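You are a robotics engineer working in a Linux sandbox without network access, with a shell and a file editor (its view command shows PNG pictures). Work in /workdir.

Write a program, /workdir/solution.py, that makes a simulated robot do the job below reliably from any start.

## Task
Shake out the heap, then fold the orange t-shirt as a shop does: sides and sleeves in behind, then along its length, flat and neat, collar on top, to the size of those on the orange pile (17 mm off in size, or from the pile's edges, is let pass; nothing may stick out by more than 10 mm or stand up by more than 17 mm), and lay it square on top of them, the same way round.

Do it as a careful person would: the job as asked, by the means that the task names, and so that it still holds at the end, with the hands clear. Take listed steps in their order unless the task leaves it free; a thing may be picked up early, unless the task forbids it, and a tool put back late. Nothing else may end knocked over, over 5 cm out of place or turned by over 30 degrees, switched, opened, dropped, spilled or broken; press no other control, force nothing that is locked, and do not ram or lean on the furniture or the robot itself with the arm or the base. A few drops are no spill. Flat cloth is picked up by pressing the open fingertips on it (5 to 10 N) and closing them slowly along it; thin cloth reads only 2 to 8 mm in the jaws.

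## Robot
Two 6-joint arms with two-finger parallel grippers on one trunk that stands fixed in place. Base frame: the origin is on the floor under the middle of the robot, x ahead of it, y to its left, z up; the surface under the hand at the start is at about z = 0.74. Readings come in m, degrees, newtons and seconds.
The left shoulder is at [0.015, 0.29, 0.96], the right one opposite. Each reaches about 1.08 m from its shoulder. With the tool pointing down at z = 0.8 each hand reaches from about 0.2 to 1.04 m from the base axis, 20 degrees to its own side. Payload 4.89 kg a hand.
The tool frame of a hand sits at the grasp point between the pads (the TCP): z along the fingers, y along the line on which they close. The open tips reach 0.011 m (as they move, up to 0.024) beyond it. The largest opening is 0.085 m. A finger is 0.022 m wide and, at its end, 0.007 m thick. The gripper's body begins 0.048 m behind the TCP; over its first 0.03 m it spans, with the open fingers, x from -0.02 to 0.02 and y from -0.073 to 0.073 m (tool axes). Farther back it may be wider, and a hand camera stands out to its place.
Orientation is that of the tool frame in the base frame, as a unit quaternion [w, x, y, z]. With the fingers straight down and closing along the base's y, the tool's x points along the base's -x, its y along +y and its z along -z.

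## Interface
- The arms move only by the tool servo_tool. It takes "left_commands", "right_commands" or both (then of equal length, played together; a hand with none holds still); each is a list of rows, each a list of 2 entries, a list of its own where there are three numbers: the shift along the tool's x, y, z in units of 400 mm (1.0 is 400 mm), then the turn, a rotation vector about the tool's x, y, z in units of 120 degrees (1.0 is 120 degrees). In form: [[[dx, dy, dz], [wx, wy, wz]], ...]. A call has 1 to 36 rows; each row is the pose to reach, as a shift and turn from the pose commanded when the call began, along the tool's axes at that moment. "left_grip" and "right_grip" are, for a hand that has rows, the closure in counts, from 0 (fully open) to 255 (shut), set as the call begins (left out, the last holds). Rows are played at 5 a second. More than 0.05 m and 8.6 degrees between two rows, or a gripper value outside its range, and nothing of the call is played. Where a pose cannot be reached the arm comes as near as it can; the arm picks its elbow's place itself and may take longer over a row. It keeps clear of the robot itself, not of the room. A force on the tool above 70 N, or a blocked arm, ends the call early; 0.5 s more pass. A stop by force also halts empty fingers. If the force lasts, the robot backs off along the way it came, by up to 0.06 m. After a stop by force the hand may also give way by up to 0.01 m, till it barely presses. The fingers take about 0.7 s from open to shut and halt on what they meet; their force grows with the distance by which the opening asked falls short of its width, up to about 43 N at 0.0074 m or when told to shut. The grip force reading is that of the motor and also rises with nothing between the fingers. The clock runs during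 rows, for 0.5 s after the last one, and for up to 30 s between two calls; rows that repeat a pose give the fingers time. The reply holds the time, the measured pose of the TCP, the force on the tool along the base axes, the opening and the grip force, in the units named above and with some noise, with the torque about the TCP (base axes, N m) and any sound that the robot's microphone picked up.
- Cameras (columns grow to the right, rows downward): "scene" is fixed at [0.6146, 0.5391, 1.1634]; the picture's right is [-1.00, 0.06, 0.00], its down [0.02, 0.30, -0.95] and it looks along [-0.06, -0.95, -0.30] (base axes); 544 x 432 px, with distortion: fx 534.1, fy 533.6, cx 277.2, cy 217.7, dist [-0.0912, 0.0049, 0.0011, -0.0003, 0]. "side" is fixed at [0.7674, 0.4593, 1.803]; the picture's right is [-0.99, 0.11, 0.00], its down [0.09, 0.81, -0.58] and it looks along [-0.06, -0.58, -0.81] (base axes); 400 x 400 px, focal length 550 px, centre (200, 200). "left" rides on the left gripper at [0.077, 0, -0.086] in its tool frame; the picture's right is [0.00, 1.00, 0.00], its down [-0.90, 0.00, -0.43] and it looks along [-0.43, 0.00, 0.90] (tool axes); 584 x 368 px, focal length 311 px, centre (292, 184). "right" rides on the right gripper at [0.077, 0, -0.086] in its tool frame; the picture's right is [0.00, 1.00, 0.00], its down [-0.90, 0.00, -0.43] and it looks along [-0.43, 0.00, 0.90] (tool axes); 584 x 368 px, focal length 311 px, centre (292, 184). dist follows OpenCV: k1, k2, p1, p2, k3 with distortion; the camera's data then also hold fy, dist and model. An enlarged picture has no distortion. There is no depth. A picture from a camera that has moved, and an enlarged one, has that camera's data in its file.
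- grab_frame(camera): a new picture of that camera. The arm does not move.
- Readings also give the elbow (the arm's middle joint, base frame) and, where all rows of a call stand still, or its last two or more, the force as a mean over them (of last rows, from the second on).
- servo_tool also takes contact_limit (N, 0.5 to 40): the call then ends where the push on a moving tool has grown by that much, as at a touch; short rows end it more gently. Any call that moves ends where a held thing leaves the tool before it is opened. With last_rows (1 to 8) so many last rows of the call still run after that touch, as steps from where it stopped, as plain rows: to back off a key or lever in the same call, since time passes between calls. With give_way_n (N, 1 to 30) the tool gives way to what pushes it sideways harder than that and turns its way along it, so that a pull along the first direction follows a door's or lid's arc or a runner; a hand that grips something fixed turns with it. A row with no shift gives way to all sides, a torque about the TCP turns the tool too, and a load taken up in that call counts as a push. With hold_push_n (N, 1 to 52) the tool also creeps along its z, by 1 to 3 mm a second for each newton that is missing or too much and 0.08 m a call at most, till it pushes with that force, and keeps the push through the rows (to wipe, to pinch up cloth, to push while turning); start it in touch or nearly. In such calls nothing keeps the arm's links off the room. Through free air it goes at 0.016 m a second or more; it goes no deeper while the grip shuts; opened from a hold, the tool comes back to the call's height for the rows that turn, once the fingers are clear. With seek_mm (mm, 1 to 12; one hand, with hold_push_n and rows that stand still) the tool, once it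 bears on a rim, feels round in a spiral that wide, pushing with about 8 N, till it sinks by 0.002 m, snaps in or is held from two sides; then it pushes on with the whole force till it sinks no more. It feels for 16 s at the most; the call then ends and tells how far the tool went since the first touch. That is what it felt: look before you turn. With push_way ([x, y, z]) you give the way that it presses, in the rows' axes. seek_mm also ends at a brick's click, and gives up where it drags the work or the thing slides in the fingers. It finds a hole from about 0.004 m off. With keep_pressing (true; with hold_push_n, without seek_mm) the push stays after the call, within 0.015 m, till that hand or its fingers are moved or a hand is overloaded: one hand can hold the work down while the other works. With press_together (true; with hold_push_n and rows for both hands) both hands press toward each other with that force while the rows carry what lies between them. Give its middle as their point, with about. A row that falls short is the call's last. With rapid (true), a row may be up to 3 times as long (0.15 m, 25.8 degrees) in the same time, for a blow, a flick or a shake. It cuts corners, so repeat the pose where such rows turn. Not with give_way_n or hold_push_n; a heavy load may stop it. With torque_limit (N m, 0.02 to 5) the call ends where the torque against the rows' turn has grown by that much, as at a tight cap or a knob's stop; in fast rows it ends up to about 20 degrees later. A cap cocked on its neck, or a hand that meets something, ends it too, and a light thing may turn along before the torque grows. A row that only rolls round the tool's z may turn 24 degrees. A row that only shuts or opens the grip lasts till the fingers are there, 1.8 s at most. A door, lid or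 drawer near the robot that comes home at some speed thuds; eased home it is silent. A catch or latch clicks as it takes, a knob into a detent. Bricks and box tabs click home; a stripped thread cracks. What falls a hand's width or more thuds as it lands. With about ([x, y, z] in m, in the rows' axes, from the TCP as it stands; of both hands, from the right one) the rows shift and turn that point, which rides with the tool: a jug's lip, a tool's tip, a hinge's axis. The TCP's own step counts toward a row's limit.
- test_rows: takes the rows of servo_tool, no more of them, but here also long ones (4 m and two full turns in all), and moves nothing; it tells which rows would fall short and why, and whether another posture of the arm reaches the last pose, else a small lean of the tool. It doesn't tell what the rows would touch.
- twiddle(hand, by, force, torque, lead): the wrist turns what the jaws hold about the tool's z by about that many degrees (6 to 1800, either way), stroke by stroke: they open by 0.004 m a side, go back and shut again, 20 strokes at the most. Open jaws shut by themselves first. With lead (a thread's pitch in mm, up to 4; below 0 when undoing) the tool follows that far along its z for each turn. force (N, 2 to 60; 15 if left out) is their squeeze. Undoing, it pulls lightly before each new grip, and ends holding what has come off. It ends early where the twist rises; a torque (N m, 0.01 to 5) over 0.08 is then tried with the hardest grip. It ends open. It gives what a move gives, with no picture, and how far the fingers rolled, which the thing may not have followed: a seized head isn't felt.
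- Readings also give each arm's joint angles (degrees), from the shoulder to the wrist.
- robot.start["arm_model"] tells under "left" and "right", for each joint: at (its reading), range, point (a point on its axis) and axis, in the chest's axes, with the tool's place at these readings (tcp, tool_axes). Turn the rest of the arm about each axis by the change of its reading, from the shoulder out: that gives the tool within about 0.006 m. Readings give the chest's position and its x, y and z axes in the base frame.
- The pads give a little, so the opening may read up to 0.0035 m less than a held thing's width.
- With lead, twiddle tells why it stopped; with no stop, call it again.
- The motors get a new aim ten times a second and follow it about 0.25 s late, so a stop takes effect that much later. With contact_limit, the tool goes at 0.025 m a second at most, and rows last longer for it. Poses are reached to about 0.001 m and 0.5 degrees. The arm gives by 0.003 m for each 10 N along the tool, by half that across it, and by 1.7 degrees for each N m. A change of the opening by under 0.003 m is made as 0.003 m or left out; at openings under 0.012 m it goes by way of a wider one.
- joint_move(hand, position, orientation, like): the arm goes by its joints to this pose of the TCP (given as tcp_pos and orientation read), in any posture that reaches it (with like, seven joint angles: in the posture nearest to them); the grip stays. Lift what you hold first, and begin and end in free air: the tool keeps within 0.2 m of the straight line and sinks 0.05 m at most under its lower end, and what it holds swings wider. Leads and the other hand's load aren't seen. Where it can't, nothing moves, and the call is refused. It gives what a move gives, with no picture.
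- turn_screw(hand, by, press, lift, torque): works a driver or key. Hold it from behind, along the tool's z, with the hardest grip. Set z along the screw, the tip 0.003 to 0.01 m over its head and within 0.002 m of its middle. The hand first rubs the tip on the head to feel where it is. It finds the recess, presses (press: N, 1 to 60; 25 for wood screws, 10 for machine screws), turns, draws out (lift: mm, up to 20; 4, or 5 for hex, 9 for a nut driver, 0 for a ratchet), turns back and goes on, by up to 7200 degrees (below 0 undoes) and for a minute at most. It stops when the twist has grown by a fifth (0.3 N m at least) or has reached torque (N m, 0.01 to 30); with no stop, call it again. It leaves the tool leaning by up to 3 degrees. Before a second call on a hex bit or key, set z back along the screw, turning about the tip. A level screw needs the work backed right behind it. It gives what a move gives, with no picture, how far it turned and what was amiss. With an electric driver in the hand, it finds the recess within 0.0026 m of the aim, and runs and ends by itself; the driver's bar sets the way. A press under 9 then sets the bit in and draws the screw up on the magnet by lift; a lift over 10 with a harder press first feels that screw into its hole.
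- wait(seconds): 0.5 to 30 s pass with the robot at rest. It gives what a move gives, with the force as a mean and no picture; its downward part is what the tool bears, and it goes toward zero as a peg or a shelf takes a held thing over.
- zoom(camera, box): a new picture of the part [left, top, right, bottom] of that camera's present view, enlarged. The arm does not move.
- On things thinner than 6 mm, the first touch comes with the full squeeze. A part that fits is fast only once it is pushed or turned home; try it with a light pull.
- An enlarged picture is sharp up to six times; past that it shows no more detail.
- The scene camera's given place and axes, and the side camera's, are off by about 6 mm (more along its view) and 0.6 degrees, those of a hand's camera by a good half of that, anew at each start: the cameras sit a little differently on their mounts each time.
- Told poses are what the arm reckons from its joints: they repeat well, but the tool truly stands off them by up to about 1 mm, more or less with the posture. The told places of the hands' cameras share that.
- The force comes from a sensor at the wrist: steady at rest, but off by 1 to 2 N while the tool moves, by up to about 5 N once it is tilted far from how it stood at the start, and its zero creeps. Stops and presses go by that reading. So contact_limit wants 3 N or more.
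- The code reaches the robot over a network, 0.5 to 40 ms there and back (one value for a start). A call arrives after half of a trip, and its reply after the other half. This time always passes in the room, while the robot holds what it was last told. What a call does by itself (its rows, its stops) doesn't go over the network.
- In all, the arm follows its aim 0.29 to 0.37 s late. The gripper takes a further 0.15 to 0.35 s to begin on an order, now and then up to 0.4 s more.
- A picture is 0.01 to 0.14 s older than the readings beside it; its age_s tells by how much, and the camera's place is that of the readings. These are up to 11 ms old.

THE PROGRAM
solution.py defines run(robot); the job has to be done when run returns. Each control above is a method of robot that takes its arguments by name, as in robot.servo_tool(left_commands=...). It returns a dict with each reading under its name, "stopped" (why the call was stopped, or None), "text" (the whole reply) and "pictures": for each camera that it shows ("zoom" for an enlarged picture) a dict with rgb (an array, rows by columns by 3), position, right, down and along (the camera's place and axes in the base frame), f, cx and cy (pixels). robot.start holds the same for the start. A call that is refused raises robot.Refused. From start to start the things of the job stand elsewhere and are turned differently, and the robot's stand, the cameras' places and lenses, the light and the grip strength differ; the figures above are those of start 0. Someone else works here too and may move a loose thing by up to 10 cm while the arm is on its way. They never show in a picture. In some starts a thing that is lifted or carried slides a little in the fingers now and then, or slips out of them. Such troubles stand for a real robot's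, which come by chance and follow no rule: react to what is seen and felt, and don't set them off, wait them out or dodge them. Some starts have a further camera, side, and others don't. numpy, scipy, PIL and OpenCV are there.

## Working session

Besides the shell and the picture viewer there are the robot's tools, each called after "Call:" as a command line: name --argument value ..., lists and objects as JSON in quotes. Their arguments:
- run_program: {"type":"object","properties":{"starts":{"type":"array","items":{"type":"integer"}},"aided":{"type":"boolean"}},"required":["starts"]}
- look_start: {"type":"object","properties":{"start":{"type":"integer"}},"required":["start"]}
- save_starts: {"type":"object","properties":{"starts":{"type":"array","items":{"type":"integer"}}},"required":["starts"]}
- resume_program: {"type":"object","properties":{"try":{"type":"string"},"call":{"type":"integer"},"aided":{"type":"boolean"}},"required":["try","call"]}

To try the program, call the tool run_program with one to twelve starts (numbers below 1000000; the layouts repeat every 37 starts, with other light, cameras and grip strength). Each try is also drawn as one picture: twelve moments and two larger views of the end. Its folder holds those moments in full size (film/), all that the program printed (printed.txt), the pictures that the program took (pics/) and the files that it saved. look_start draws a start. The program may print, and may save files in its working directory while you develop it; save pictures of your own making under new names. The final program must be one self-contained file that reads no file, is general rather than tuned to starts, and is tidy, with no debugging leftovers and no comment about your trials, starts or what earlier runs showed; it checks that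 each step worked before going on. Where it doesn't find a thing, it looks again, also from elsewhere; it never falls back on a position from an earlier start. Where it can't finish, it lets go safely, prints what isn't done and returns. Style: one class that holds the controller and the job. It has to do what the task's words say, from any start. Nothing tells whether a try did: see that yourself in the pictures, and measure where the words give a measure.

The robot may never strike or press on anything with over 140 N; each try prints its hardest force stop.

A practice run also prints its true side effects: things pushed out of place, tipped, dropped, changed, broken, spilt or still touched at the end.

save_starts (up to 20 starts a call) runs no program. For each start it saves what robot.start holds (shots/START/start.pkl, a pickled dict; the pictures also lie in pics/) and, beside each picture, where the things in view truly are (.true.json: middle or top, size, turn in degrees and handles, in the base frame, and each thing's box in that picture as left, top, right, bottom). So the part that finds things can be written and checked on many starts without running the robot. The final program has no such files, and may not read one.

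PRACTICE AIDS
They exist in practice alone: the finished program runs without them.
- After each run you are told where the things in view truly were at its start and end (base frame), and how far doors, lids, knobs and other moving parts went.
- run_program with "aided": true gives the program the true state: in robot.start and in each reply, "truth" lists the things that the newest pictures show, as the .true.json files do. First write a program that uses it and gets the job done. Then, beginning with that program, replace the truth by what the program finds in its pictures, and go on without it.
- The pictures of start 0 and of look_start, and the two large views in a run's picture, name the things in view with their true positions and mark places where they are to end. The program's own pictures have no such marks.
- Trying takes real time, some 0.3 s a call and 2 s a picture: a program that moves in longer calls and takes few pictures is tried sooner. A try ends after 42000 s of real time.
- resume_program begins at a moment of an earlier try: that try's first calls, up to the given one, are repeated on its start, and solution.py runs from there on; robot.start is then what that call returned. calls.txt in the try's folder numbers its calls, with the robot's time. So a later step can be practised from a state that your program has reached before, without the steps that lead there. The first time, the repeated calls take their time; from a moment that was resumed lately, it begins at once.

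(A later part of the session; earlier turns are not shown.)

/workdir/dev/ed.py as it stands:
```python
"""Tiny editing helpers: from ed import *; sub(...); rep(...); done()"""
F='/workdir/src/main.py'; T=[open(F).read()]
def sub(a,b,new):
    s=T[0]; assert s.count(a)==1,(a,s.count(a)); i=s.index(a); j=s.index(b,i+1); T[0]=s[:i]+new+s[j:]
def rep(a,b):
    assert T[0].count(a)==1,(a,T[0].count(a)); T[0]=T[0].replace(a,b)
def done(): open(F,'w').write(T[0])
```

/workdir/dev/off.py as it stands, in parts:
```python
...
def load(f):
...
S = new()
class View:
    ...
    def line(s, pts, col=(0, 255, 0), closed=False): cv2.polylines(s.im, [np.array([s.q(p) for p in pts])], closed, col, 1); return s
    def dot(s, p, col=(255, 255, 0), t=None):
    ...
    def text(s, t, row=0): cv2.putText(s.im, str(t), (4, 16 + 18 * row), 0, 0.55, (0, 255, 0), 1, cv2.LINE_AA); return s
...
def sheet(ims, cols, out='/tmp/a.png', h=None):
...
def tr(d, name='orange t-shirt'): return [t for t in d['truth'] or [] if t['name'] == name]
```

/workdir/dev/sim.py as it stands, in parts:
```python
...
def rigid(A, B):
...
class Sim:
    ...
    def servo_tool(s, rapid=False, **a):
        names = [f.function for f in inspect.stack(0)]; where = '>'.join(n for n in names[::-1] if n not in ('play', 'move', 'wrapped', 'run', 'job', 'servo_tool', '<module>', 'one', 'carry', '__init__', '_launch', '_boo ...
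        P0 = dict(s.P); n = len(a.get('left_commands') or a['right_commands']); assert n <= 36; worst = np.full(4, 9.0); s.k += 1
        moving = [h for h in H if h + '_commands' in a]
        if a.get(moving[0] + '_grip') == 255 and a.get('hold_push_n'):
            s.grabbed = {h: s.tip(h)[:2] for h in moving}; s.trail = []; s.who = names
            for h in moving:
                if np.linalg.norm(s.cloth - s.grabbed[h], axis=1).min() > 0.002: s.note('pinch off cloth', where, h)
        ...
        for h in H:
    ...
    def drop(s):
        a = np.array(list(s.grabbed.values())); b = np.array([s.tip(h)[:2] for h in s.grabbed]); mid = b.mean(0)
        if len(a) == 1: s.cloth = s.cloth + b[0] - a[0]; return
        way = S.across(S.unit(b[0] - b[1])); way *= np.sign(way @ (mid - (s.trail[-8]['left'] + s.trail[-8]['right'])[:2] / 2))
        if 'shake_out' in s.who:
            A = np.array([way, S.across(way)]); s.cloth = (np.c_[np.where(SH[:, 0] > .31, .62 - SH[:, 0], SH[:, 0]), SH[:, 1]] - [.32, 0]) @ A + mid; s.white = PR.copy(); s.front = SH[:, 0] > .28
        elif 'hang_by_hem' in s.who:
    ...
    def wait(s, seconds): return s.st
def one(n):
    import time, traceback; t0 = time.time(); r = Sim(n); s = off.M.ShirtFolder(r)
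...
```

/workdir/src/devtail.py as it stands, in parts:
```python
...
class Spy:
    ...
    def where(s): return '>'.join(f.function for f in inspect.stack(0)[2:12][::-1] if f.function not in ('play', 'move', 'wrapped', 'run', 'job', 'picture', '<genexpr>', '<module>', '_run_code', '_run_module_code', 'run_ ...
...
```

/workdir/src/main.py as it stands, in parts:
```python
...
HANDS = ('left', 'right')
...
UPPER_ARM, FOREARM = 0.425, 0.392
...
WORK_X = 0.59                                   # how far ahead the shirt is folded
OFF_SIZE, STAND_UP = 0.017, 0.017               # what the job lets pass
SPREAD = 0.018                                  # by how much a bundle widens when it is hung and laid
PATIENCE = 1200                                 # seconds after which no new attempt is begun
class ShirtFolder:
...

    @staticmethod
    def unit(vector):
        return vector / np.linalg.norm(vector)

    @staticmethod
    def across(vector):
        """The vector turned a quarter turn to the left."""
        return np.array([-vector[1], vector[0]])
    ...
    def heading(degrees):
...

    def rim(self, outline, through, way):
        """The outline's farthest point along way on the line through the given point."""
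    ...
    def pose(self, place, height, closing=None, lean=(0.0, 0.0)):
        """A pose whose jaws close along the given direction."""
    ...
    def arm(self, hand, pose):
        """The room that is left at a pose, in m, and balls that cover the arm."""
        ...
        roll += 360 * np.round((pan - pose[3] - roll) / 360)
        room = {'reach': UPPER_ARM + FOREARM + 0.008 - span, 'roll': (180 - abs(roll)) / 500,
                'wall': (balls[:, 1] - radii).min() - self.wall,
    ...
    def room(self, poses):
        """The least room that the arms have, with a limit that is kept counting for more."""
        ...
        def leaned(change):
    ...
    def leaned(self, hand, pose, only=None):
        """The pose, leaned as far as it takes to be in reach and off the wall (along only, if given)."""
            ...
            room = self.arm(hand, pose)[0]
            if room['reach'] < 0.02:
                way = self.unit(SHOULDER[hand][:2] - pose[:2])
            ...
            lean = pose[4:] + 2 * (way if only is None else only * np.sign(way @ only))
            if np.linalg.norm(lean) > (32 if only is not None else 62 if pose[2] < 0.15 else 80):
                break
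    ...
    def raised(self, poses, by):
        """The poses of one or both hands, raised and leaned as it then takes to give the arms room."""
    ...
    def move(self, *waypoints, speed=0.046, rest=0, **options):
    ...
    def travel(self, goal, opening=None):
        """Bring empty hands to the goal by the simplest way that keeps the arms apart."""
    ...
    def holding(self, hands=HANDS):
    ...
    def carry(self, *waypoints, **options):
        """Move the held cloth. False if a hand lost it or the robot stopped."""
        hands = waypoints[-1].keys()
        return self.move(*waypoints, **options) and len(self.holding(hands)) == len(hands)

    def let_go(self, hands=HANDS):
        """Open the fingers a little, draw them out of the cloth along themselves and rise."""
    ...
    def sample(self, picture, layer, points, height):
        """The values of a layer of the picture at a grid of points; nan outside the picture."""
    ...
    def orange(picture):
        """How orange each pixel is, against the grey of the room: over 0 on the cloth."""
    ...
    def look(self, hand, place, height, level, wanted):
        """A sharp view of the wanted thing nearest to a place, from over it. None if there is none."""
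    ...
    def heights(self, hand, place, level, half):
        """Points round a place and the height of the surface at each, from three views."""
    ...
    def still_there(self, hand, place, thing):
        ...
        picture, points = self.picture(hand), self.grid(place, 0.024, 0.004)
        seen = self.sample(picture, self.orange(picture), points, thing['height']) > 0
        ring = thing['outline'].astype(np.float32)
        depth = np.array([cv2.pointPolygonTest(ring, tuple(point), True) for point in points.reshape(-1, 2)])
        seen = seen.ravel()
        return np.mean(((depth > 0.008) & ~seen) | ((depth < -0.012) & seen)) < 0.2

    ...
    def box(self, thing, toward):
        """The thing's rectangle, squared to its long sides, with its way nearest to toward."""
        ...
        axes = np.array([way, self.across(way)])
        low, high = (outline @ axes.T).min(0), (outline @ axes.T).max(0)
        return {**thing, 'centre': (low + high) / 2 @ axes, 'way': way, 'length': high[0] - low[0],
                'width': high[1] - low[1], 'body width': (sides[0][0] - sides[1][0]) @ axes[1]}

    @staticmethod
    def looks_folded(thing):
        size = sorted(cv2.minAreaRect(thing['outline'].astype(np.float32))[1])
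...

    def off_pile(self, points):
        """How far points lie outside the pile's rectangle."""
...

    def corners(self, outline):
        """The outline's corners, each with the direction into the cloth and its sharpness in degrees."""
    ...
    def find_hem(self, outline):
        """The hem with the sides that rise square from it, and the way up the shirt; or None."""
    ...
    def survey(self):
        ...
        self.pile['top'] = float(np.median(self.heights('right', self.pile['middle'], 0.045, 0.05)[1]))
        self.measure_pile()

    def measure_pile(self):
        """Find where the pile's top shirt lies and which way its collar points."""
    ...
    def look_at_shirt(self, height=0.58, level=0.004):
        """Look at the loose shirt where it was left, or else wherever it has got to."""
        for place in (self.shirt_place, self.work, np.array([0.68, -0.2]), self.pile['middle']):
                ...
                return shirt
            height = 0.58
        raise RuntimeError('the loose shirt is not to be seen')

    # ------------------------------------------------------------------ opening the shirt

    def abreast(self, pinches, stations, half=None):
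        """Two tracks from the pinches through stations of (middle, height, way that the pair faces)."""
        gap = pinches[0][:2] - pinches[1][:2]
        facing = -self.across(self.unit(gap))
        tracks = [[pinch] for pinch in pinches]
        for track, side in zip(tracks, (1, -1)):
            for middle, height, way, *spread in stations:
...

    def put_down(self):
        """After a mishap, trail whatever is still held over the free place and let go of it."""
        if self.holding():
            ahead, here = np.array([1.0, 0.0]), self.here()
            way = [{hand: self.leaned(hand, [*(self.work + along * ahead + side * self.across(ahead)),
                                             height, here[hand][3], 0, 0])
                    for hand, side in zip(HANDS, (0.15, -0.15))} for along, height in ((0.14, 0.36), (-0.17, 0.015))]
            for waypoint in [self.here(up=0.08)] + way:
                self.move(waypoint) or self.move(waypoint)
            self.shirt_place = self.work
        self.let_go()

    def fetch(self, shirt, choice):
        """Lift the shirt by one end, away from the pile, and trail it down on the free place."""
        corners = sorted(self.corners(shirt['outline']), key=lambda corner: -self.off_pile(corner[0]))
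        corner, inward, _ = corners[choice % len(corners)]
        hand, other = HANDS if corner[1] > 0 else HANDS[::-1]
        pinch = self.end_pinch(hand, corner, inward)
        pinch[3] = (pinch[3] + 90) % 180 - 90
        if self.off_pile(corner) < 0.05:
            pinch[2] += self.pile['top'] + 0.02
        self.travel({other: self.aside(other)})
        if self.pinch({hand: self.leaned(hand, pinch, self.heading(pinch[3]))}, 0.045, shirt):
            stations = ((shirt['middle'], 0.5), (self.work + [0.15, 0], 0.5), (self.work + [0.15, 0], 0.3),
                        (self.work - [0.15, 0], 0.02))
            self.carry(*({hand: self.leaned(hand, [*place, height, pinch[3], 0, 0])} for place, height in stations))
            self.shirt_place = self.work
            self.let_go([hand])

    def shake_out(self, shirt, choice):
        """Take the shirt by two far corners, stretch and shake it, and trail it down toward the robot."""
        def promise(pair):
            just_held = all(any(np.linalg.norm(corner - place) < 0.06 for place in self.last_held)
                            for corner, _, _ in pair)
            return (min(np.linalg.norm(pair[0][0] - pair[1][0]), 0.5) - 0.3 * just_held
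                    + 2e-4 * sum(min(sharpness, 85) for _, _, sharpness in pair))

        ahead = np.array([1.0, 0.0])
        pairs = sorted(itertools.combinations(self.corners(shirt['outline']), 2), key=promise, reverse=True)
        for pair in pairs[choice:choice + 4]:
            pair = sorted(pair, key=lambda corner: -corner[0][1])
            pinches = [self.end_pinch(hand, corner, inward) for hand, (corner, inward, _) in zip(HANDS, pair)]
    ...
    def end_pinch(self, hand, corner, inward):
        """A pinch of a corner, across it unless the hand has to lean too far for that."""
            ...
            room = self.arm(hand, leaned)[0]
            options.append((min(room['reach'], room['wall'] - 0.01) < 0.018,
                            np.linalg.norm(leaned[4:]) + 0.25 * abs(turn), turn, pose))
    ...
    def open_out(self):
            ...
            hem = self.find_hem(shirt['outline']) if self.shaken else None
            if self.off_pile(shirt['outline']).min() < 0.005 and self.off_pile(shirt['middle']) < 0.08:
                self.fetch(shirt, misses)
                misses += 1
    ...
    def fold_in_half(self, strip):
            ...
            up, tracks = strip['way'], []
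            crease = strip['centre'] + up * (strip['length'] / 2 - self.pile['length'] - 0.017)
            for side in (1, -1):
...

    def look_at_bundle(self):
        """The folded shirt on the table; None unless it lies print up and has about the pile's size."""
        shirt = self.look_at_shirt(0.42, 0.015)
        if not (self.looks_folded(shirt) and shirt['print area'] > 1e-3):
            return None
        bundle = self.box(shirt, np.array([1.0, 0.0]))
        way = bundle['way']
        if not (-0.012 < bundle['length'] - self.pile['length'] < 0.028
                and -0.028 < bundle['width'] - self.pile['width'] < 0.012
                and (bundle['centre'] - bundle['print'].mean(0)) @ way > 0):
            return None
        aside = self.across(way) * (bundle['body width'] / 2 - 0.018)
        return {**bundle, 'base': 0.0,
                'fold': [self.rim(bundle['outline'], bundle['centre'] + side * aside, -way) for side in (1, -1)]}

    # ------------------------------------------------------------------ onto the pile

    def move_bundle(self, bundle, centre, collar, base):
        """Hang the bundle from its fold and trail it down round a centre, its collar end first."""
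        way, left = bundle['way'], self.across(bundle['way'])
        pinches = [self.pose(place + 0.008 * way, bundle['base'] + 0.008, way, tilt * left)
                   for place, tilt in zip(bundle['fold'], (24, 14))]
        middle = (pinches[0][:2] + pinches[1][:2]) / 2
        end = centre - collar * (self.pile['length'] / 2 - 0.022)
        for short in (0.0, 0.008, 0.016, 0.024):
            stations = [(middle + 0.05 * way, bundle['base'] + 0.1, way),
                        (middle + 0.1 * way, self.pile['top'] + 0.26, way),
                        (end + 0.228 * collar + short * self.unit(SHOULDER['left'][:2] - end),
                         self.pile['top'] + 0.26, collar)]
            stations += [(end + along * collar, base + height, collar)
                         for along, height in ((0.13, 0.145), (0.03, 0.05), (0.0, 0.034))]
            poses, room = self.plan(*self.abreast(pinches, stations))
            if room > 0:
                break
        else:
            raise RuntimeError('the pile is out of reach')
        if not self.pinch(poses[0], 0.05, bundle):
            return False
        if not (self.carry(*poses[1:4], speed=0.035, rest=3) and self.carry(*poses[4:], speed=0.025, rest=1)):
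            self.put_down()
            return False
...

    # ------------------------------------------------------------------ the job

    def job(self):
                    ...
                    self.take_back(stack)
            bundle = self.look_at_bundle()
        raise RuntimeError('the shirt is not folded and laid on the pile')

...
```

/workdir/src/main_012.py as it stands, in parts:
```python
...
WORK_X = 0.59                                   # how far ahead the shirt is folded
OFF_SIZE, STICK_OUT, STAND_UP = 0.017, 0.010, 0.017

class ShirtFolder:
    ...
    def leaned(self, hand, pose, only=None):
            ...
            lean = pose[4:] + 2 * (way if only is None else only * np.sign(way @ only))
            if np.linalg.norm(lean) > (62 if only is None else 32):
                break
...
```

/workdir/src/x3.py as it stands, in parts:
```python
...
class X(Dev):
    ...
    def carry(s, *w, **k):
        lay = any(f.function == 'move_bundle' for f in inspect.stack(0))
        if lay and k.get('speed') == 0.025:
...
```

View /tmp/a.png

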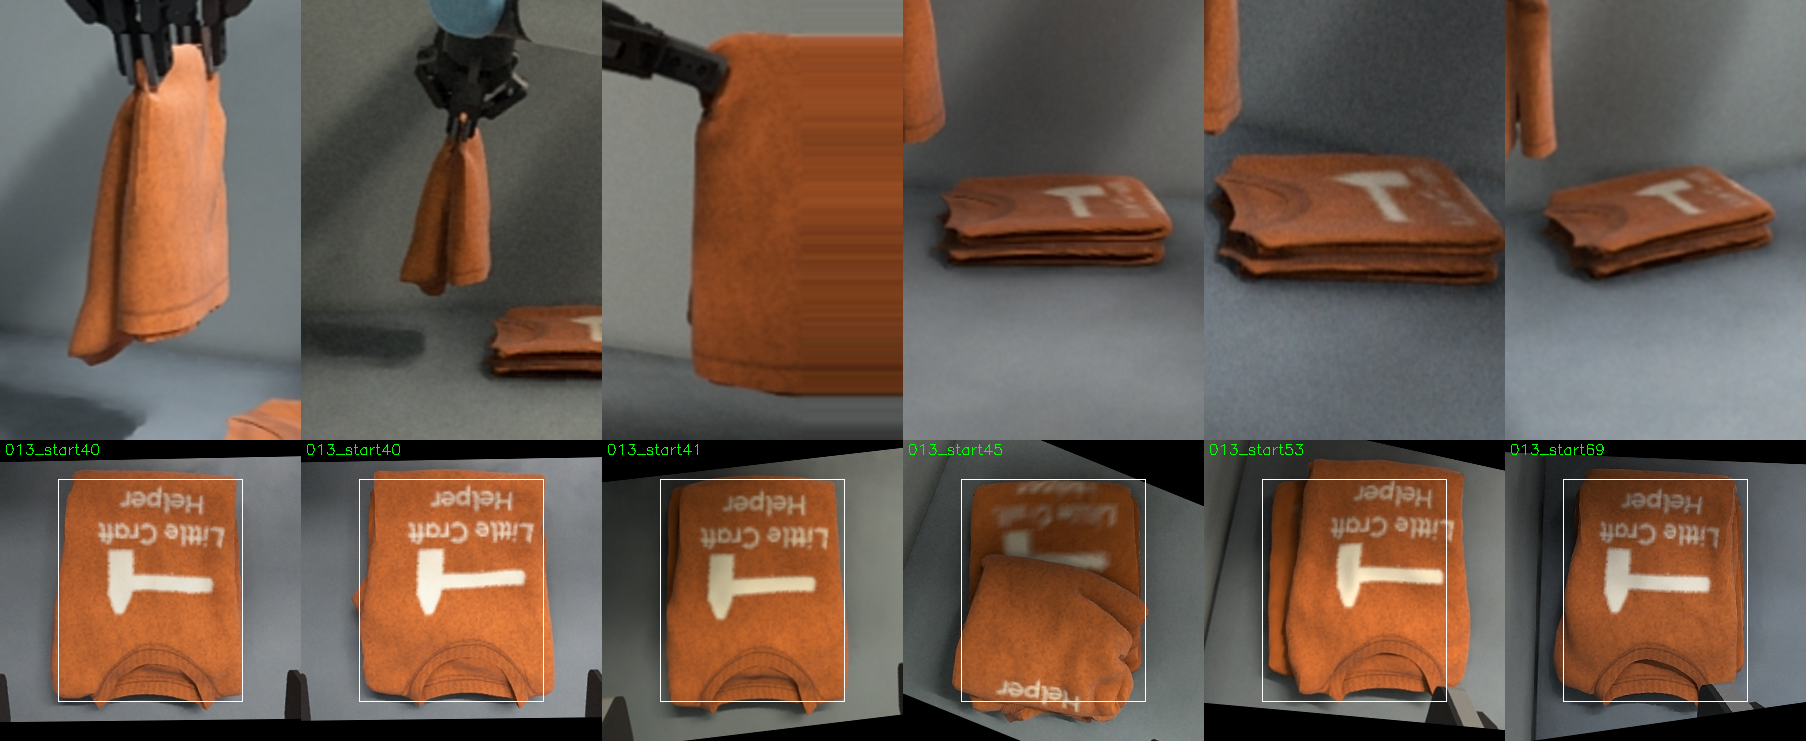

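```bash
cd /workdir && for s in 53 45; do echo == $s; grep -E '^#[0-9]+ \[(take_back|move_bundle|.*pat\]|.*move_bundle)' runs/013_start$s/log.txt | sed -E 's/ real=[0-9]+//; s/pat_flat>pat_flat>//; s/move_bundle/mb/g; s/take_back><genexpr>>//; s/[a-z_]*>mb>mb/mb/' | cut -c1-165 | grep -v travel | head -21; done; python3 - <<'E'
import sys; sys.path.insert(0,'/workdir/dev')
from off import *
for n in (53,45):
  for f in sorted(glob.glob('/workdir/runs/013_start%d/*.pkl'%n))[19:]:
    d=pickle.load(open(f,'rb')); T=sorted(tr(d,'folded orange t-shirt'),key=lambda t:-t['centre'][2])
    if 'look' in f or 'snap' in f: print(n,f.split('/')[-1],d['call'],T and T[0]['centre'][:2],[t['centre'][:2] for t in tr(d)],d['pile']['centre'].round(3))
E
```

```text
== 53
#121 [mb>pinch] t=163.5 l [0.627, 0.089, 0.821] o0.0504 F[-2.4, -0.1, 1.2] r [0.624, -0.035, 0.823] o0.0499 F[0.2, -1.5, 0.5] 
#122 [mb>pinch] t=164.3 l [0.627, 0.09, 0.786] o0.0504 F[-1.7, -0.5, 0.9] r [0.623, -0.036, 0.786] o0.0499 F[-0.4, -1.3, -0.4] 
#123 [mb>pinch] t=165.6 l [0.628, 0.088, 0.771] o0.0504 F[-2.3, -0.1, 4.4] r [0.625, -0.036, 0.768] o0.0507 F[1.1, -0.4, 7.8] 
#124 [mb>pinch] t=167.6 l [0.628, 0.088, 0.772] o0.0057 F[-2.4, -0.9, 8.3] r [0.625, -0.035, 0.772] o0.0060 F[1.7, -0.7, 8.1] 
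#125 [mb>carry>carry] t=173.7 l [0.676, -0.387, 1.044] o0.0052 F[-3.0, -0.9, 1.1] r [0.7, -0.513, 1.049] o0.0057 F[0.4, -0.1, -0.3] 
#128 [mb>carry>carry] t=177.4 l [0.456, -0.432, 0.824] o0.0052 F[-2.0, -0.3, 1.5] r [0.473, -0.552, 0.826] o0.0057 F[0.6, -1.1, 0.7] 
#129 [mb] t=178.8 l [0.455, -0.432, 0.818] o0.0052 F[-2.8, -0.4, 3.8] r [0.473, -0.551, 0.817] o0.0057 F[0.0, -1.4, 0.9] STOP stopped in row 1 (left hand): the force
#130 [mb>let_go] t=180.2 l [0.455, -0.432, 0.817] o0.0265 F[-3.1, 0.2, 2.6] r [0.473, -0.552, 0.818] o0.0255 F[-0.6, -1.1, -0.6] 
#131 [mb>let_go] t=181.9 l [0.457, -0.417, 0.922] o0.0504 F[-2.8, -0.1, 1.3] r [0.471, -0.537, 0.925] o0.0497 F[0.5, -1.7, -0.3] 
#149 [pat] t=202.4 l [0.471, 0.381, 1.065] o0.0120 F[-0.4, -0.1, 0.2] r [0.582, -0.489, 0.812] o0.0125 F[-0.6, -0.1, 13.6] 
#150 [pat] t=203.8 l [0.471, 0.38, 1.065] o0.0120 F[-0.3, -0.2, 0.1] r [0.58, -0.487, 0.867] o0.0120 F[-0.3, -1.4, -1.1] 
#152 [pat] t=207.4 l [0.471, 0.38, 1.065] o0.0120 F[0.0, -0.3, -0.3] r [0.498, -0.545, 0.809] o0.0133 F[0.8, 1.6, 7.9] 
#153 [pat] t=208.8 l [0.471, 0.38, 1.065] o0.0120 F[0.0, -0.2, 0.5] r [0.496, -0.54, 0.868] o0.0120 F[0.0, -1.1, -0.4] 
#155 [pat] t=212.6 l [0.471, 0.38, 1.065] o0.0120 F[0.0, -0.2, 0.3] r [0.511, -0.425, 0.812] o0.0133 F[-3.3, 5.4, 13.4] 
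#156 [pat] t=213.7 l [0.471, 0.38, 1.065] o0.0120 F[-0.6, -0.1, 0.1] r [0.51, -0.428, 0.867] o0.0120 F[-0.4, -1.1, 0.5] STOP stopped in row 3 (right hand): the held 
#158 [pat] t=217.0 l [0.471, 0.38, 1.065] o0.0120 F[-0.1, -0.1, -0.2] r [0.531, -0.49, 0.815] o0.0127 F[-0.9, 2.5, 12.6] 
#159 [pat] t=218.2 l [0.471, 0.38, 1.065] o0.0120 F[-0.2, -0.6, -0.3] r [0.528, -0.491, 0.866] o0.0120 F[-0.2, -1.3, -0.6] 
#161 [pat] t=221.8 l [0.471, 0.38, 1.065] o0.0120 F[-0.3, 0.0, 0.4] r [0.61, -0.53, 0.809] o0.0133 F[1.6, 1.6, 8.8] 
#162 [pat] t=223.2 l [0.471, 0.38, 1.065] o0.0120 F[-0.4, -0.2, 0.1] r [0.608, -0.526, 0.865] o0.0120 F[0.4, -0.8, -0.1] 
#173 [pat] t=235.6 l [0.47, 0.38, 1.065] o0.0125 F[-0.7, -0.3, 0.7] r [0.541, -0.442, 0.815] o0.0125 F[-3.4, 4.0, 13.8] 
#174 [pat] t=236.8 l [0.47, 0.38, 1.065] o0.0125 F[-0.9, -0.6, 0.7] r [0.54, -0.444, 0.865] o0.0117 F[-0.4, -1.4, -0.9] 
== 45
#109 [mb>pinch] t=168.0 l [0.611, 0.117, 0.821] o0.0500 F[0.3, 0.9, -0.4] r [0.61, -0.022, 0.822] o0.0503 F[0.1, -1.0, -0.4] 
#110 [mb>pinch] t=168.8 l [0.61, 0.116, 0.785] o0.0500 F[-0.1, 1.3, 0.3] r [0.609, -0.022, 0.787] o0.0503 F[0.1, -0.4, -0.5] 
#111 [mb>pinch] t=170.1 l [0.61, 0.116, 0.771] o0.0500 F[-0.7, 1.1, 4.1] r [0.611, -0.023, 0.768] o0.0517 F[1.0, 0.3, 7.6] 
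#112 [mb>pinch] t=172.0 l [0.611, 0.116, 0.772] o0.0060 F[1.9, 0.9, 7.1] r [0.611, -0.022, 0.772] o0.0065 F[1.6, -0.4, 8.4] 
#113 [mb>carry>carry] t=178.3 l [0.682, -0.471, 1.041] o0.0056 F[2.5, 1.8, -2.1] r [0.745, -0.613, 1.06] o0.0065 F[-1.8, 1.9, -0.8] 
#116 [mb>carry>carry] t=180.2 l [0.611, -0.52, 0.944] o0.0056 F[2.1, 1.1, -2.3] r [0.664, -0.662, 0.948] o0.0065 F[-0.8, 1.5, -0.4] 
#117 [mb] t=181.7 l [0.611, -0.519, 0.924] o0.0056 F[1.9, 1.1, -2.0] r [0.663, -0.662, 0.928] o0.0065 F[-0.6, 1.2, -0.1] 
#118 [mb>let_go] t=183.0 l [0.611, -0.519, 0.925] o0.0257 F[1.3, 3.4, -1.4] r [0.664, -0.663, 0.928] o0.0264 F[-0.1, -0.8, -0.6] 
#119 [mb>let_go] t=184.7 l [0.599, -0.495, 1.013] o0.0508 F[1.3, 3.6, -2.1] r [0.662, -0.654, 1.036] o0.0503 F[0.0, -0.7, -1.0] 
#133 [pat] t=200.9 l [0.47, 0.38, 1.066] o0.0121 F[-1.3, 0.1, -0.7] r [0.61, -0.573, 0.831] o0.0124 F[-0.5, -0.1, 0.6] 
#134 [pat] t=202.5 l [0.47, 0.38, 1.066] o0.0121 F[-1.3, -0.1, -0.8] r [0.609, -0.573, 0.913] o0.0124 F[-0.4, -0.4, -0.7] 
#136 [pat] t=205.9 l [0.47, 0.38, 1.066] o0.0121 F[-1.6, 0.1, 0.3] r [0.624, -0.622, 0.829] o0.0124 F[-0.3, -0.8, 0.9] 
#137 [pat] t=207.5 l [0.47, 0.38, 1.066] o0.0121 F[-1.3, -0.1, 0.3] r [0.624, -0.621, 0.913] o0.0124 F[-0.2, -1.2, -1.0] 
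#139 [pat] t=210.9 l [0.47, 0.38, 1.066] o0.0121 F[-0.5, 0.0, -0.8] r [0.674, -0.668, 0.829] o0.0124 F[-0.1, -1.0, 1.6] 
#140 [pat] t=212.6 l [0.47, 0.38, 1.066] o0.0121 F[-0.4, -0.3, -0.4] r [0.673, -0.664, 0.912] o0.0124 F[0.1, -1.0, -1.4] 
#142 [pat] t=215.9 l [0.47, 0.38, 1.066] o0.0121 F[-0.9, -0.6, -0.5] r [0.689, -0.619, 0.828] o0.0124 F[-0.1, -0.2, 1.5] 
#143 [pat] t=217.6 l [0.47, 0.38, 1.066] o0.0121 F[-0.6, -0.1, -0.3] r [0.688, -0.618, 0.912] o0.0124 F[0.1, -0.9, -1.0] 
#145 [pat] t=220.9 l [0.47, 0.38, 1.066] o0.0121 F[-1.5, -0.1, -0.7] r [0.683, -0.568, 0.827] o0.0124 F[-0.1, -0.4, 1.3] 
#146 [pat] t=222.6 l [0.47, 0.38, 1.066] o0.0121 F[-1.4, -0.1, -0.6] r [0.682, -0.568, 0.911] o0.0124 F[-0.2, -0.6, -0.7] 
#157 [pat] t=235.0 l [0.471, 0.38, 1.065] o0.0124 F[-0.5, 0.0, -0.1] r [0.633, -0.561, 0.831] o0.0121 F[0.2, -0.4, 1.6] 
#158 [pat] t=236.6 l [0.471, 0.38, 1.065] o0.0124 F[-0.5, 0.0, -0.3] r [0.633, -0.561, 0.912] o0.0121 F[0.0, -0.1, -0.8] 
53 20_look_lookatbundle.pkl 110 [0.553, -0.485] [[0.72, 0.022]] [ 0.552 -0.485]
53 21_look_job.pkl 117 [0.553, -0.485] [[0.72, 0.022]] [ 0.552 -0.485]
53 25_snap.pkl 126 [0.553, -0.485] [[0.696, -0.464]] [ 0.552 -0.486]
53 27_snap.pkl 127 [0.553, -0.485] [[0.696, -0.464]] [ 0.552 -0.486]
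53 28_look_job.pkl 138 [0.553, -0.485] [[0.547, -0.49]] [ 0.552 -0.486]
53 32_look_patflat.pkl 196 [0.56, -0.489] [[0.534, -0.467]] [ 0.552 -0.486]
53 36_look_lookatbundle.pkl 210 [0.554, -0.496] [[0.518, -0.468]] [ 0.552 -0.486]
53 37_look_lookatbundle.pkl 217 [0.554, -0.496] [[0.518, -0.468]] [ 0.552 -0.486]
53 38_look_lookatbundle.pkl 219 [] [[0.518, -0.468]] [ 0.552 -0.486]
53 39_look_lookatbundle.pkl 221 [] [[0.518, -0.468]] [ 0.552 -0.486]
53 41_snap.pkl 223 [0.554, -0.496] [[0.518, -0.468]] [ 0.552 -0.486]
45 20_look_lookatbundle.pkl 102 [0.601, -0.622] [[0.699, 0.043]] [ 0.6   -0.622]
45 21_look_job.pkl 105 [0.601, -0.622] [[0.699, 0.043]] [ 0.6   -0.622]
45 25_snap.pkl 114 [0.601, -0.622] [[0.726, -0.555]] [ 0.6   -0.622]
45 27_snap.pkl 115 [0.601, -0.622] [[0.727, -0.555]] [ 0.6   -0.622]
45 28_look_job.pkl 122 [0.601, -0.622] [[0.65, -0.603]] [ 0.6   -0.622]
45 32_look_patflat.pkl 176 [0.601, -0.622] [[0.651, -0.604]] [ 0.6   -0.622]
45 37_look_lookatbundle.pkl 204 [0.596, -0.627] [[0.647, -0.609]] [ 0.6   -0.622]
45 38_look_lookatbundle.pkl 206 [0.596, -0.627] [[0.647, -0.609]] [ 0.6   -0.622]
45 39_look_lookatbundle.pkl 210 [] [[0.647, -0.609]] [ 0.6   -0.622]
45 40_look_lookatbundle.pkl 212 [] [[0.647, -0.609]] [ 0.6   -0.622]
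45 42_snap.pkl 214 [0.596, -0.627] [[0.647, -0.609]] [ 0.6   -0.622]
```

```bash
cd /workdir && cat > /tmp/v.py <<'E'
import sys; sys.path.insert(0,'/workdir/dev')
from off import *
import os,re
ims=[]
for n,lo,hi in ((67,20,99),(69,5,40),(40,39,60),(41,17,34)):
    last=None
    for f in sorted(glob.glob('/workdir/runs/013_start%d/*look_*.pkl'%n)):
        k=int(os.path.basename(f).split('_')[0])
        if not lo<=k<=hi or 'job' in f or 'patflat' in f: continue
        d=load(f); t=d['thing']
        if t is None or (last is not None and np.linalg.norm(t['middle']-last['middle'])<0.004 and abs(t['area']-last['area'])<0.002): continue
        last=t; c=(t['outline'].min(0)+t['outline'].max(0))/2
        v=View(d['pic'],c,0.3,0.6/230,t['height']).text('%d %d'%(n,k))
        nx=sorted(g for g in glob.glob('/workdir/runs/013_start%d/*hover.pkl'%n) if k<int(os.path.basename(g).split('_')[0])<=k+3)
        for g in nx[:2]: v.dot(pickle.load(open(g,'rb'))['place'])
        h=S.find_hem(t['outline'])
        if h: v.line(h['ends']).text('%.3f'%h['misfit'],1)
        ims.append(v.im[:230,:230])
sheet(ims,8); print(len(ims))
E
python3 /tmp/v.py
```

```text
39
```

View /tmp/a.png

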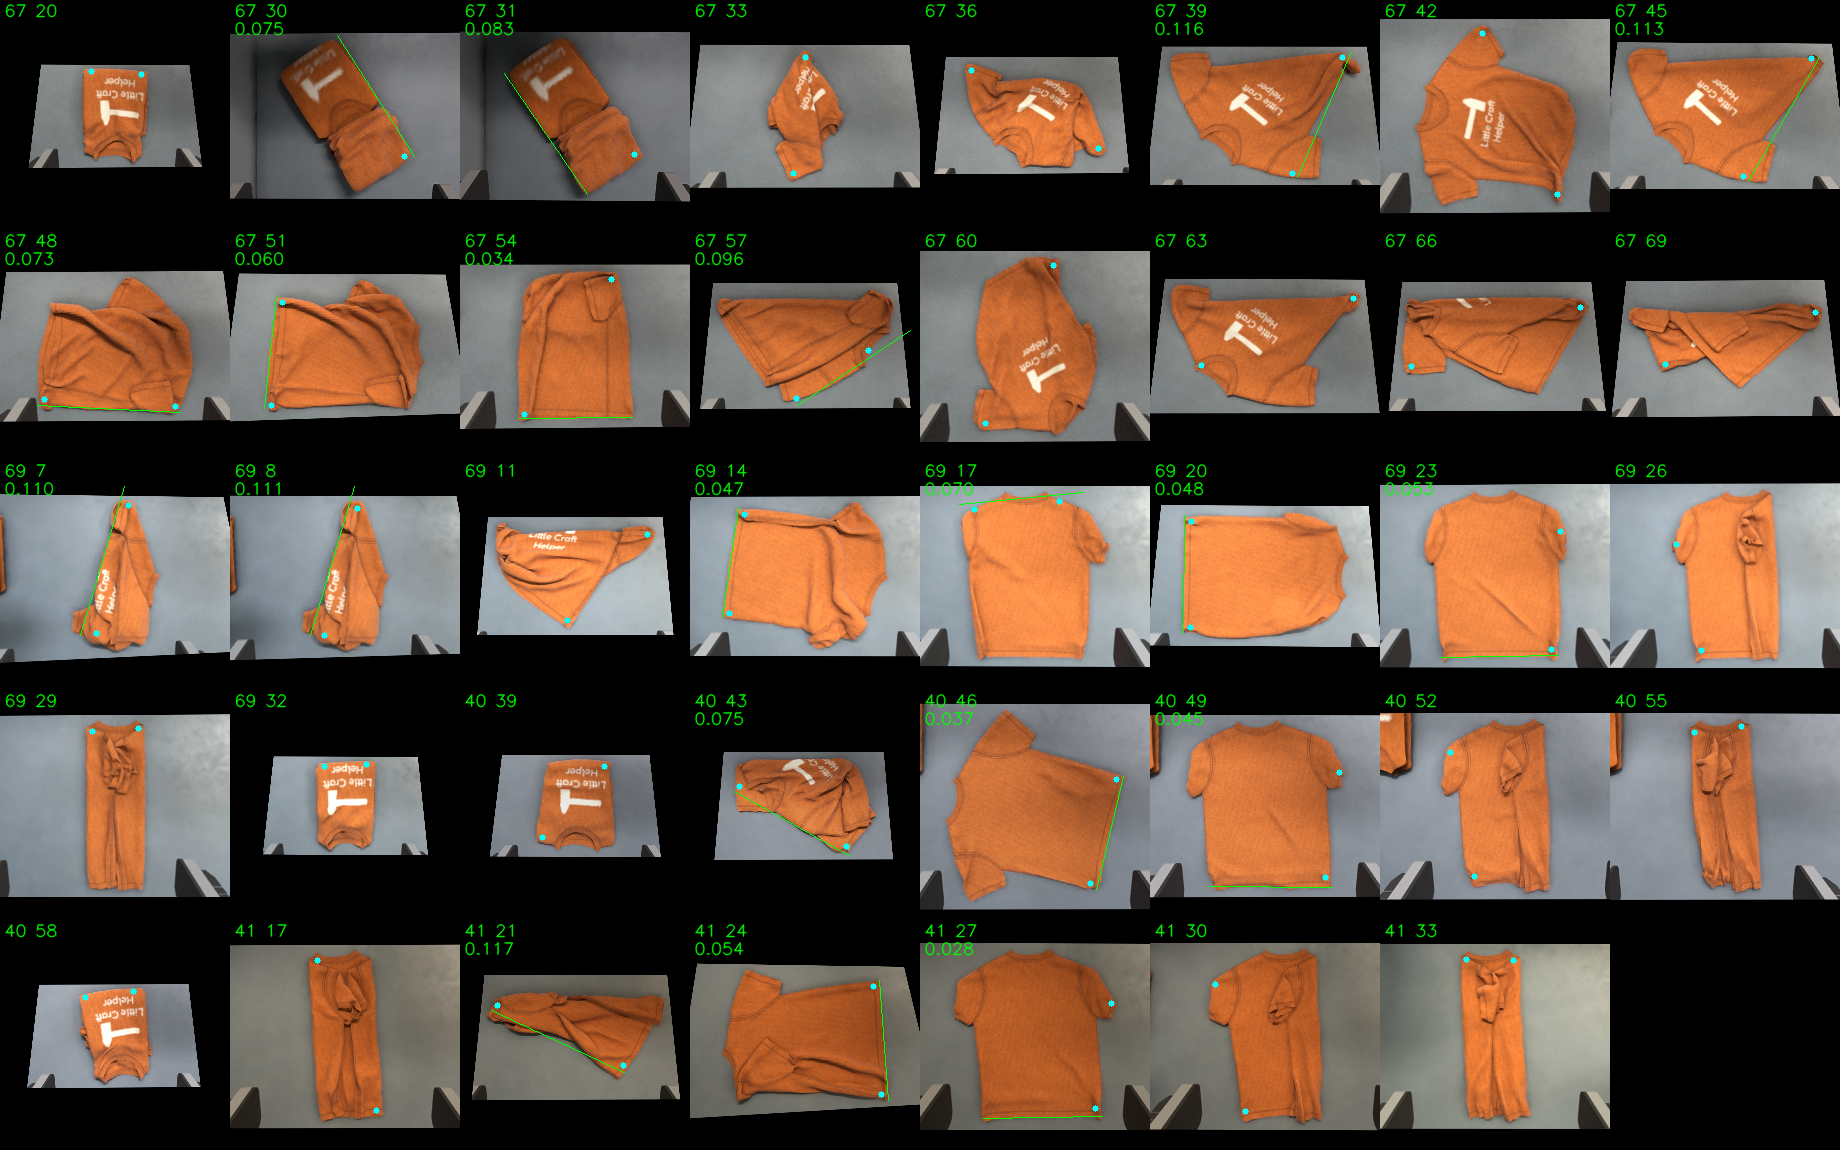

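```bash
cd /workdir && cp src/main.py src/main_013.py && PYTHONPATH=dev python3 - <<'E'
from ed import *
rep("(32 if only is not None else 62 if pose[2] < 0.15 else 80)", "(62 if only is None else 32)")
rep("UPPER_ARM + FOREARM + 0.008 - span", "UPPER_ARM + FOREARM - span")
rep("if room['reach'] < 0.02:", "if room['reach'] < 0.012:")
rep("min(room['reach'], room['wall'] - 0.01) < 0.018", "min(room['reach'], room['wall'] - 0.018) < 0.01")
rep('''        """Move the held cloth. False if a hand lost it or the robot stopped."""
        hands = waypoints[-1].keys()
        return self.move(*waypoints, **options) and len(self.holding(hands)) == len(hands)
''','''        """Move the held cloth. False if a hand lost it or did not get there."""
        goal = waypoints[-1]
        return (self.move(*waypoints, **options) and len(self.holding(goal)) == len(goal)
                and all(np.linalg.norm((pose - goal[hand])[:3]) < 0.02 for hand, pose in self.here(goal).items()))
''')
sub("    def off_pile(self, points):", "    def corners(self, outline):", '''    def own(self, box, points):
        """Points in a box's own axes: from its centre along its way and to the left."""
        return (points - box['centre']) @ np.array([box['way'], self.across(box['way'])]).T

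    def off_pile(self, points):
        """How far points lie outside the pile's rectangle."""
        return (np.abs(self.own(self.pile, points)) - [self.pile['length'] / 2, self.pile['width'] / 2]).max(-1)

''')
rep('''        low, high = (outline @ axes.T).min(0), (outline @ axes.T).max(0)
        return {**thing, 'centre': (low + high) / 2 @ axes, 'way': way, 'length': high[0] - low[0],
                'width': high[1] - low[1], 'body width': (sides[0][0] - sides[1][0]) @ axes[1]}
''','''        low, high = (outline @ axes.T).min(0), (outline @ axes.T).max(0)
        jut = max(((outline[inner] - point) @ self.across(direction) * side * np.sign(direction @ way)).max()
                  for side, (point, direction) in zip((1, -1), sides))
        return {**thing, 'centre': (low + high) / 2 @ axes, 'way': way, 'length': high[0] - low[0],
                'width': high[1] - low[1], 'body width': (sides[0][0] - sides[1][0]) @ axes[1], 'jut': jut}
''')
rep("OFF_SIZE, STAND_UP = 0.017, 0.017               # what the job lets pass", "OFF_SIZE, STICK_OUT, STAND_UP = 0.017, 0.010, 0.017")
rep('''        """Look at the loose shirt where it was left, or else wherever it has got to."""''',
    '''        """Look at the loose shirt where it was left, or else wherever it has got to, be that the pile."""''')
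rep('''            height = 0.58
        raise RuntimeError('the loose shirt is not to be seen')
''','''            height = 0.58
        return self.look_at_stack()

    def look_at_stack(self):
        """The pile with what lies on it, seen as one thing."""
        stack = self.look('right', self.pile['middle'], self.pile['top'] + 0.38, self.pile['top'] + 0.018,
                          lambda thing: True)
        if stack is None:
            raise RuntimeError('the pile is not to be seen')
        return self.box(stack, self.pile['way'])
''')
sub("    def fetch(self", "    def shake_out(self", '''    def fetch(self, shirt, choice):
        """Lift the shirt away from the pile by a free end or its highest part, and trail it down."""
        ends = sorted((corner for corner in self.corners(shirt['outline']) if self.off_pile(corner[0]) > 0.04),
                      key=lambda corner: -self.off_pile(corner[0]))
        if ends and choice % 3 < 2:
            corner, inward, _ = ends[choice % len(ends)]
            pinch = self.end_pinch('left' if corner[1] > 0 else 'right', corner, inward)
        else:
            points, surface = self.heights('right', shirt['middle'], self.pile['top'] + 0.01, 0.12)
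            inner = self.depths(shirt, points) > 0.025
            points, surface = points[inner], median_filter(surface, 15)[inner]
            place = points[surface.argmax()]
            if self.off_pile(place) < 0 and surface.max() < self.pile['top'] + 0.012:
                raise RuntimeError('the loose shirt is not to be seen')
            pinch = self.pose(place, surface.max() - 0.01)
        hand, other = HANDS if pinch[1] > 0 else HANDS[::-1]
        pinch[3] = (pinch[3] + 90) % 180 - 90
        self.travel({other: self.aside(other)})
        if self.pinch({hand: self.leaned(hand, pinch, self.heading(pinch[3]))}, 0.045, shirt):
            stations = ((shirt['middle'], 0.5), (self.work + [0.15, 0], 0.5), (self.work + [0.15, 0], 0.3),
                        (self.work - [0.15, 0], 0.02))
            self.carry(*({hand: self.leaned(hand, [*place, height, pinch[3], 0, 0])} for place, height in stations))
            self.shirt_place = self.work
            self.let_go([hand])

''')
rep('''        seen = self.sample(picture, self.orange(picture), points, thing['height']) > 0
        ring = thing['outline'].astype(np.float32)
        depth = np.array([cv2.pointPolygonTest(ring, tuple(point), True) for point in points.reshape(-1, 2)])
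        seen = seen.ravel()
''','''        seen = self.sample(picture, self.orange(picture), points, thing['height']) > 0
        depth = self.depths(thing, points)
''')
rep('''    def rim(self, outline, through, way):''','''    @staticmethod
    def depths(thing, points):
        """How far inside a thing's outline the points of a grid lie."""
        ring = thing['outline'].astype(np.float32)
        return np.array([[cv2.pointPolygonTest(ring, tuple(point), True) for point in row] for row in points])

    def rim(self, outline, through, way):''')
sub("        def promise(pair):", "        ahead = np.array([1.0, 0.0])\n        pairs", '''        def promise(pair):
            (first, _, first_turn), (second, _, second_turn) = pair
            score = min(np.linalg.norm(first - second), 0.5) + 2e-4 * (min(first_turn, 85) + min(second_turn, 85))
            if self.shows_front(shirt):         # the emblem lies between the cuffs, which are the best pair
                return score - 3 * max(0.0, np.linalg.norm((first + second) / 2 - shirt['emblem']) - 0.06)
            just_held = all(any(np.linalg.norm(corner - place) < 0.06 for place in self.last_held)
                            for corner in (first, second))
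            return score - 0.3 * just_held

''')
rep('''    def shake_out(self''','''    @staticmethod
    def shows_front(shirt):
        return shirt['print area'] > 3.5e-3 and shirt['area'] > 0.07

    def shake_out(self''')
sub("            if self.off_pile(shirt['outline']).min() < 0.005", "                self.fetch(shirt, misses)", '''            if hem and hem['misfit'] > 0.08 and self.shows_front(shirt):
                hem = None
            if self.off_pile(shirt['outline']).min() < 0.005 and self.off_pile(shirt['middle']) < 0.08:
''')
rep("self.pile['length'] - 0.017)", "self.pile['length'] - 0.009)")
sub("    def look_at_bundle(self):", "    # ------------------------------------------------------------------ the job", '''    def look_at_bundle(self):
        """The folded shirt on the table; None unless it lies print up and has about the pile's size."""
        shirt = self.look_at_shirt(0.42, 0.015)
        if not (self.looks_folded(shirt) and shirt['print area'] > 1e-3 and self.off_pile(shirt['middle']) > 0.1):
            return None
        bundle = self.box(shirt, np.array([1.0, 0.0]))
        fold = self.rim(bundle['outline'], bundle['centre'], -bundle['way'])
        bundle.update(fold=fold, base=0.0)
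        if (-0.012 < bundle['length'] - self.pile['length'] < 0.024
                and -0.035 < bundle['width'] - self.pile['width'] < 0.012 and self.print_place(bundle, bundle)[0] < 0):
            return bundle

    def print_place(self, box, thing):
        """The middle of a thing's print in a box's axes."""
        return self.own(box, thing['print'].mean(0))

    # ------------------------------------------------------------------ onto the pile

    def move_bundle(self, bundle, centre, collar, base):
        """Hang the bundle from the middle of its fold and trail it down round a centre, collar end first."""
        fold, way, clear = bundle['fold'], bundle['way'], self.pile['top'] + 0.26
        end = centre - collar * (self.pile['length'] / 2 - 0.027)
        track = [self.pose(fold + along * way, height, way) for along, height in (
            (0.008, bundle['base'] + 0.008), (0.058, bundle['base'] + 0.1), (0.108, clear))]
        track += [self.pose(end + along * collar, height, collar) for along, height in (
            (0.22, clear), (0.13, base + 0.145), (0.03, base + 0.05), (0.0, base + 0.034))]
        poses = [{'right': self.leaned('right', pose)} for pose in track]
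        if min(min(self.arm('right', pose['right'])[0].values()) for pose in poses) < 0:
            raise RuntimeError('the pile is out of reach')
        self.travel({'left': self.aside('left')})
        if not self.pinch(poses[0], 0.05, bundle):
            return False
        if not (self.carry(*poses[1:4], speed=0.035, rest=4) and self.carry(*poses[4:], speed=0.025, rest=1)):
            self.put_down()
            return False
        self.move(self.here(['right'], up=-0.02), contact_limit=3)
        self.let_go(['right'])
        return True

    def laid_fold(self, stack, bundle):
        """Where the middle of the fold lies in the pile's axes, going by the print; None if that is spoilt."""
        if 0.7 < stack['print area'] / bundle['print area'] < 1.45:
            return (self.print_place(self.pile, stack) - self.print_place(bundle, bundle)
                    + self.own(bundle, bundle['fold']))

    def lies_square(self, stack, bundle):
        """Whether the shirt covers the pile and keeps to its size and its edges."""
        fold, pile = self.laid_fold(stack, bundle), self.pile
        return (fold is not None and np.abs(fold + [pile['length'] / 2, 0]).max() < OFF_SIZE
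                and self.off_pile(stack['outline']).max() < OFF_SIZE and stack['jut'] < STICK_OUT
                and all(stack[size] - pile[size] < OFF_SIZE + 0.003 for size in ('length', 'width')))

    def pat_flat(self):
        """Press down what stands up from the shirt on the pile. False if something still does."""
        pile = self.pile
        for pats in (4, 2, 0):
            points, surface = self.heights('right', pile['centre'], pile['top'] + 0.02, 0.12)
            own, rise = self.own(pile, points), median_filter(surface, 11) - pile['top']
            inner = (np.abs(own) < [0.098, 0.06]).all(-1)
            own, rise = own[inner], rise[inner]
            usual, highest = np.percentile(rise, (50, 99))
            if highest < 0.037:
                break
            for _ in range(pats):
                along, aside = spot = np.clip(own[rise.argmax()], [-0.08, -0.04], [0.07, 0.04])
                self.pat(pile['centre'] + along * pile['way'] + aside * self.across(pile['way']), highest)
                rise = np.where(np.linalg.norm(own - spot, axis=1) < 0.045, 0.0, rise)
        return highest - usual < STAND_UP and highest < 0.048

    def pat(self, place, rise):
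        """Press the shut fingers lightly on a place of the laid shirt."""
        over = self.leaned('right', self.pose(place, self.pile['top'] + rise + 0.02))
        self.travel({'right': over}, 0.0)
        self.move({'right': over - [0, 0, rise + 0.015, 0, 0, 0]}, speed=0.005, contact_limit=3)
        self.move({'right': over}, speed=0.02)

    def take_back(self, stack, bundle):
        """Lift the shirt off the pile by its fold, if that can be told, and lay it on the free place."""
        fold, way = self.laid_fold(stack, bundle), self.pile['way']
        self.shirt_place = self.work + [0.08, 0.0]
        if fold is not None:
            fold = self.pile['centre'] + fold[0] * way + fold[1] * self.across(way)
            self.move_bundle({**stack, 'way': way, 'fold': fold, 'base': self.pile['top'] + 0.01},
                             self.shirt_place, np.array([1.0, 0.0]), 0.0)

    def put_on_pile(self, bundle):
        """Lay the bundle square and flat on the pile. One that does not come to lie so is taken off again."""
        self.measure_pile()
        if not self.move_bundle(bundle, self.pile['centre'], self.pile['way'], self.pile['top']):
            return False
        stack = self.look_at_stack()
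        if self.lies_square(stack, bundle):
            flat, stack = self.pat_flat(), self.look_at_stack()
            if flat and self.lies_square(stack, bundle):
                return True
        if self.state['time_s'] > PATIENCE / 2:
            raise RuntimeError('the shirt lies on the pile, but not square and flat')
        self.take_back(stack, bundle)
        return False

''')
sub("            else:\n                self.measure_pile()\n                if self.move_bundle", "            bundle = self.look_at_bundle()\n        raise", '''            elif self.put_on_pile(bundle):
                return
''')
sub("    def put_down(self):", "    def fetch(self", '''    def put_down(self):
        """After a mishap, trail whatever is still held over the free place and let go of it."""
        if self.holding():
            here = self.here()
            way = [{hand: self.leaned(hand, [*(self.work + [along, side]), height, here[hand][3], 0, 0])
                    for hand, side in zip(HANDS, (0.15, -0.15))} for along, height in ((0.14, 0.36), (-0.17, 0.015))]
            for waypoint in [self.raised(here, 0.08)] + way:
                self.move(waypoint) or self.move(waypoint)
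            self.shirt_place = self.work
        self.let_go()

''')
done()
s=open('/workdir/dev/sim.py').read()
s=s.replace("        if len(a) == 1: s.cloth = s.cloth + b[0] - a[0]; return\n","""        if len(a) == 1:
            R = s.P['right'][1][:2, 1]; a = np.array([a[0], a[0] + s.R0]); b = np.array([b[0], b[0] + S.unit(R)]); mid = b[0]
            s.cloth = rigid(a, b)(s.cloth); s.cloth = s.cloth - 0.017 * S.unit(s.cloth.mean(0) - mid); s.level = 0.06 if np.linalg.norm(s.cloth.mean(0) - s.pc) < 0.1 else 0.015; return
""").replace("s.trail = []; s.who = names","s.trail = []; s.who = names; s.R0 = S.unit(s.P['right'][1][:2, 1])")
open('/workdir/dev/sim.py','w').write(s)
E
grep -n "def look_at_stack" src/main.py; sed -i 's/^PATIENCE = .*/PATIENCE = 1200                                 # seconds after which no new attempt is begun/' src/main.py; sed -i 's/^def one(n):/def one(n):\n    off.M.PATIENCE = 330/' dev/sim.py; (OMP_NUM_THREADS=1 python3 dev/sim.py | cut -c1-130 | grep -v '^L[0-9]* ok' | head -24)
```

```text
655:    def look_at_stack(self):
Still running in the background as job /tmp/bash_jobs.1000/1cb5edfc7865 (pid 5083).
```

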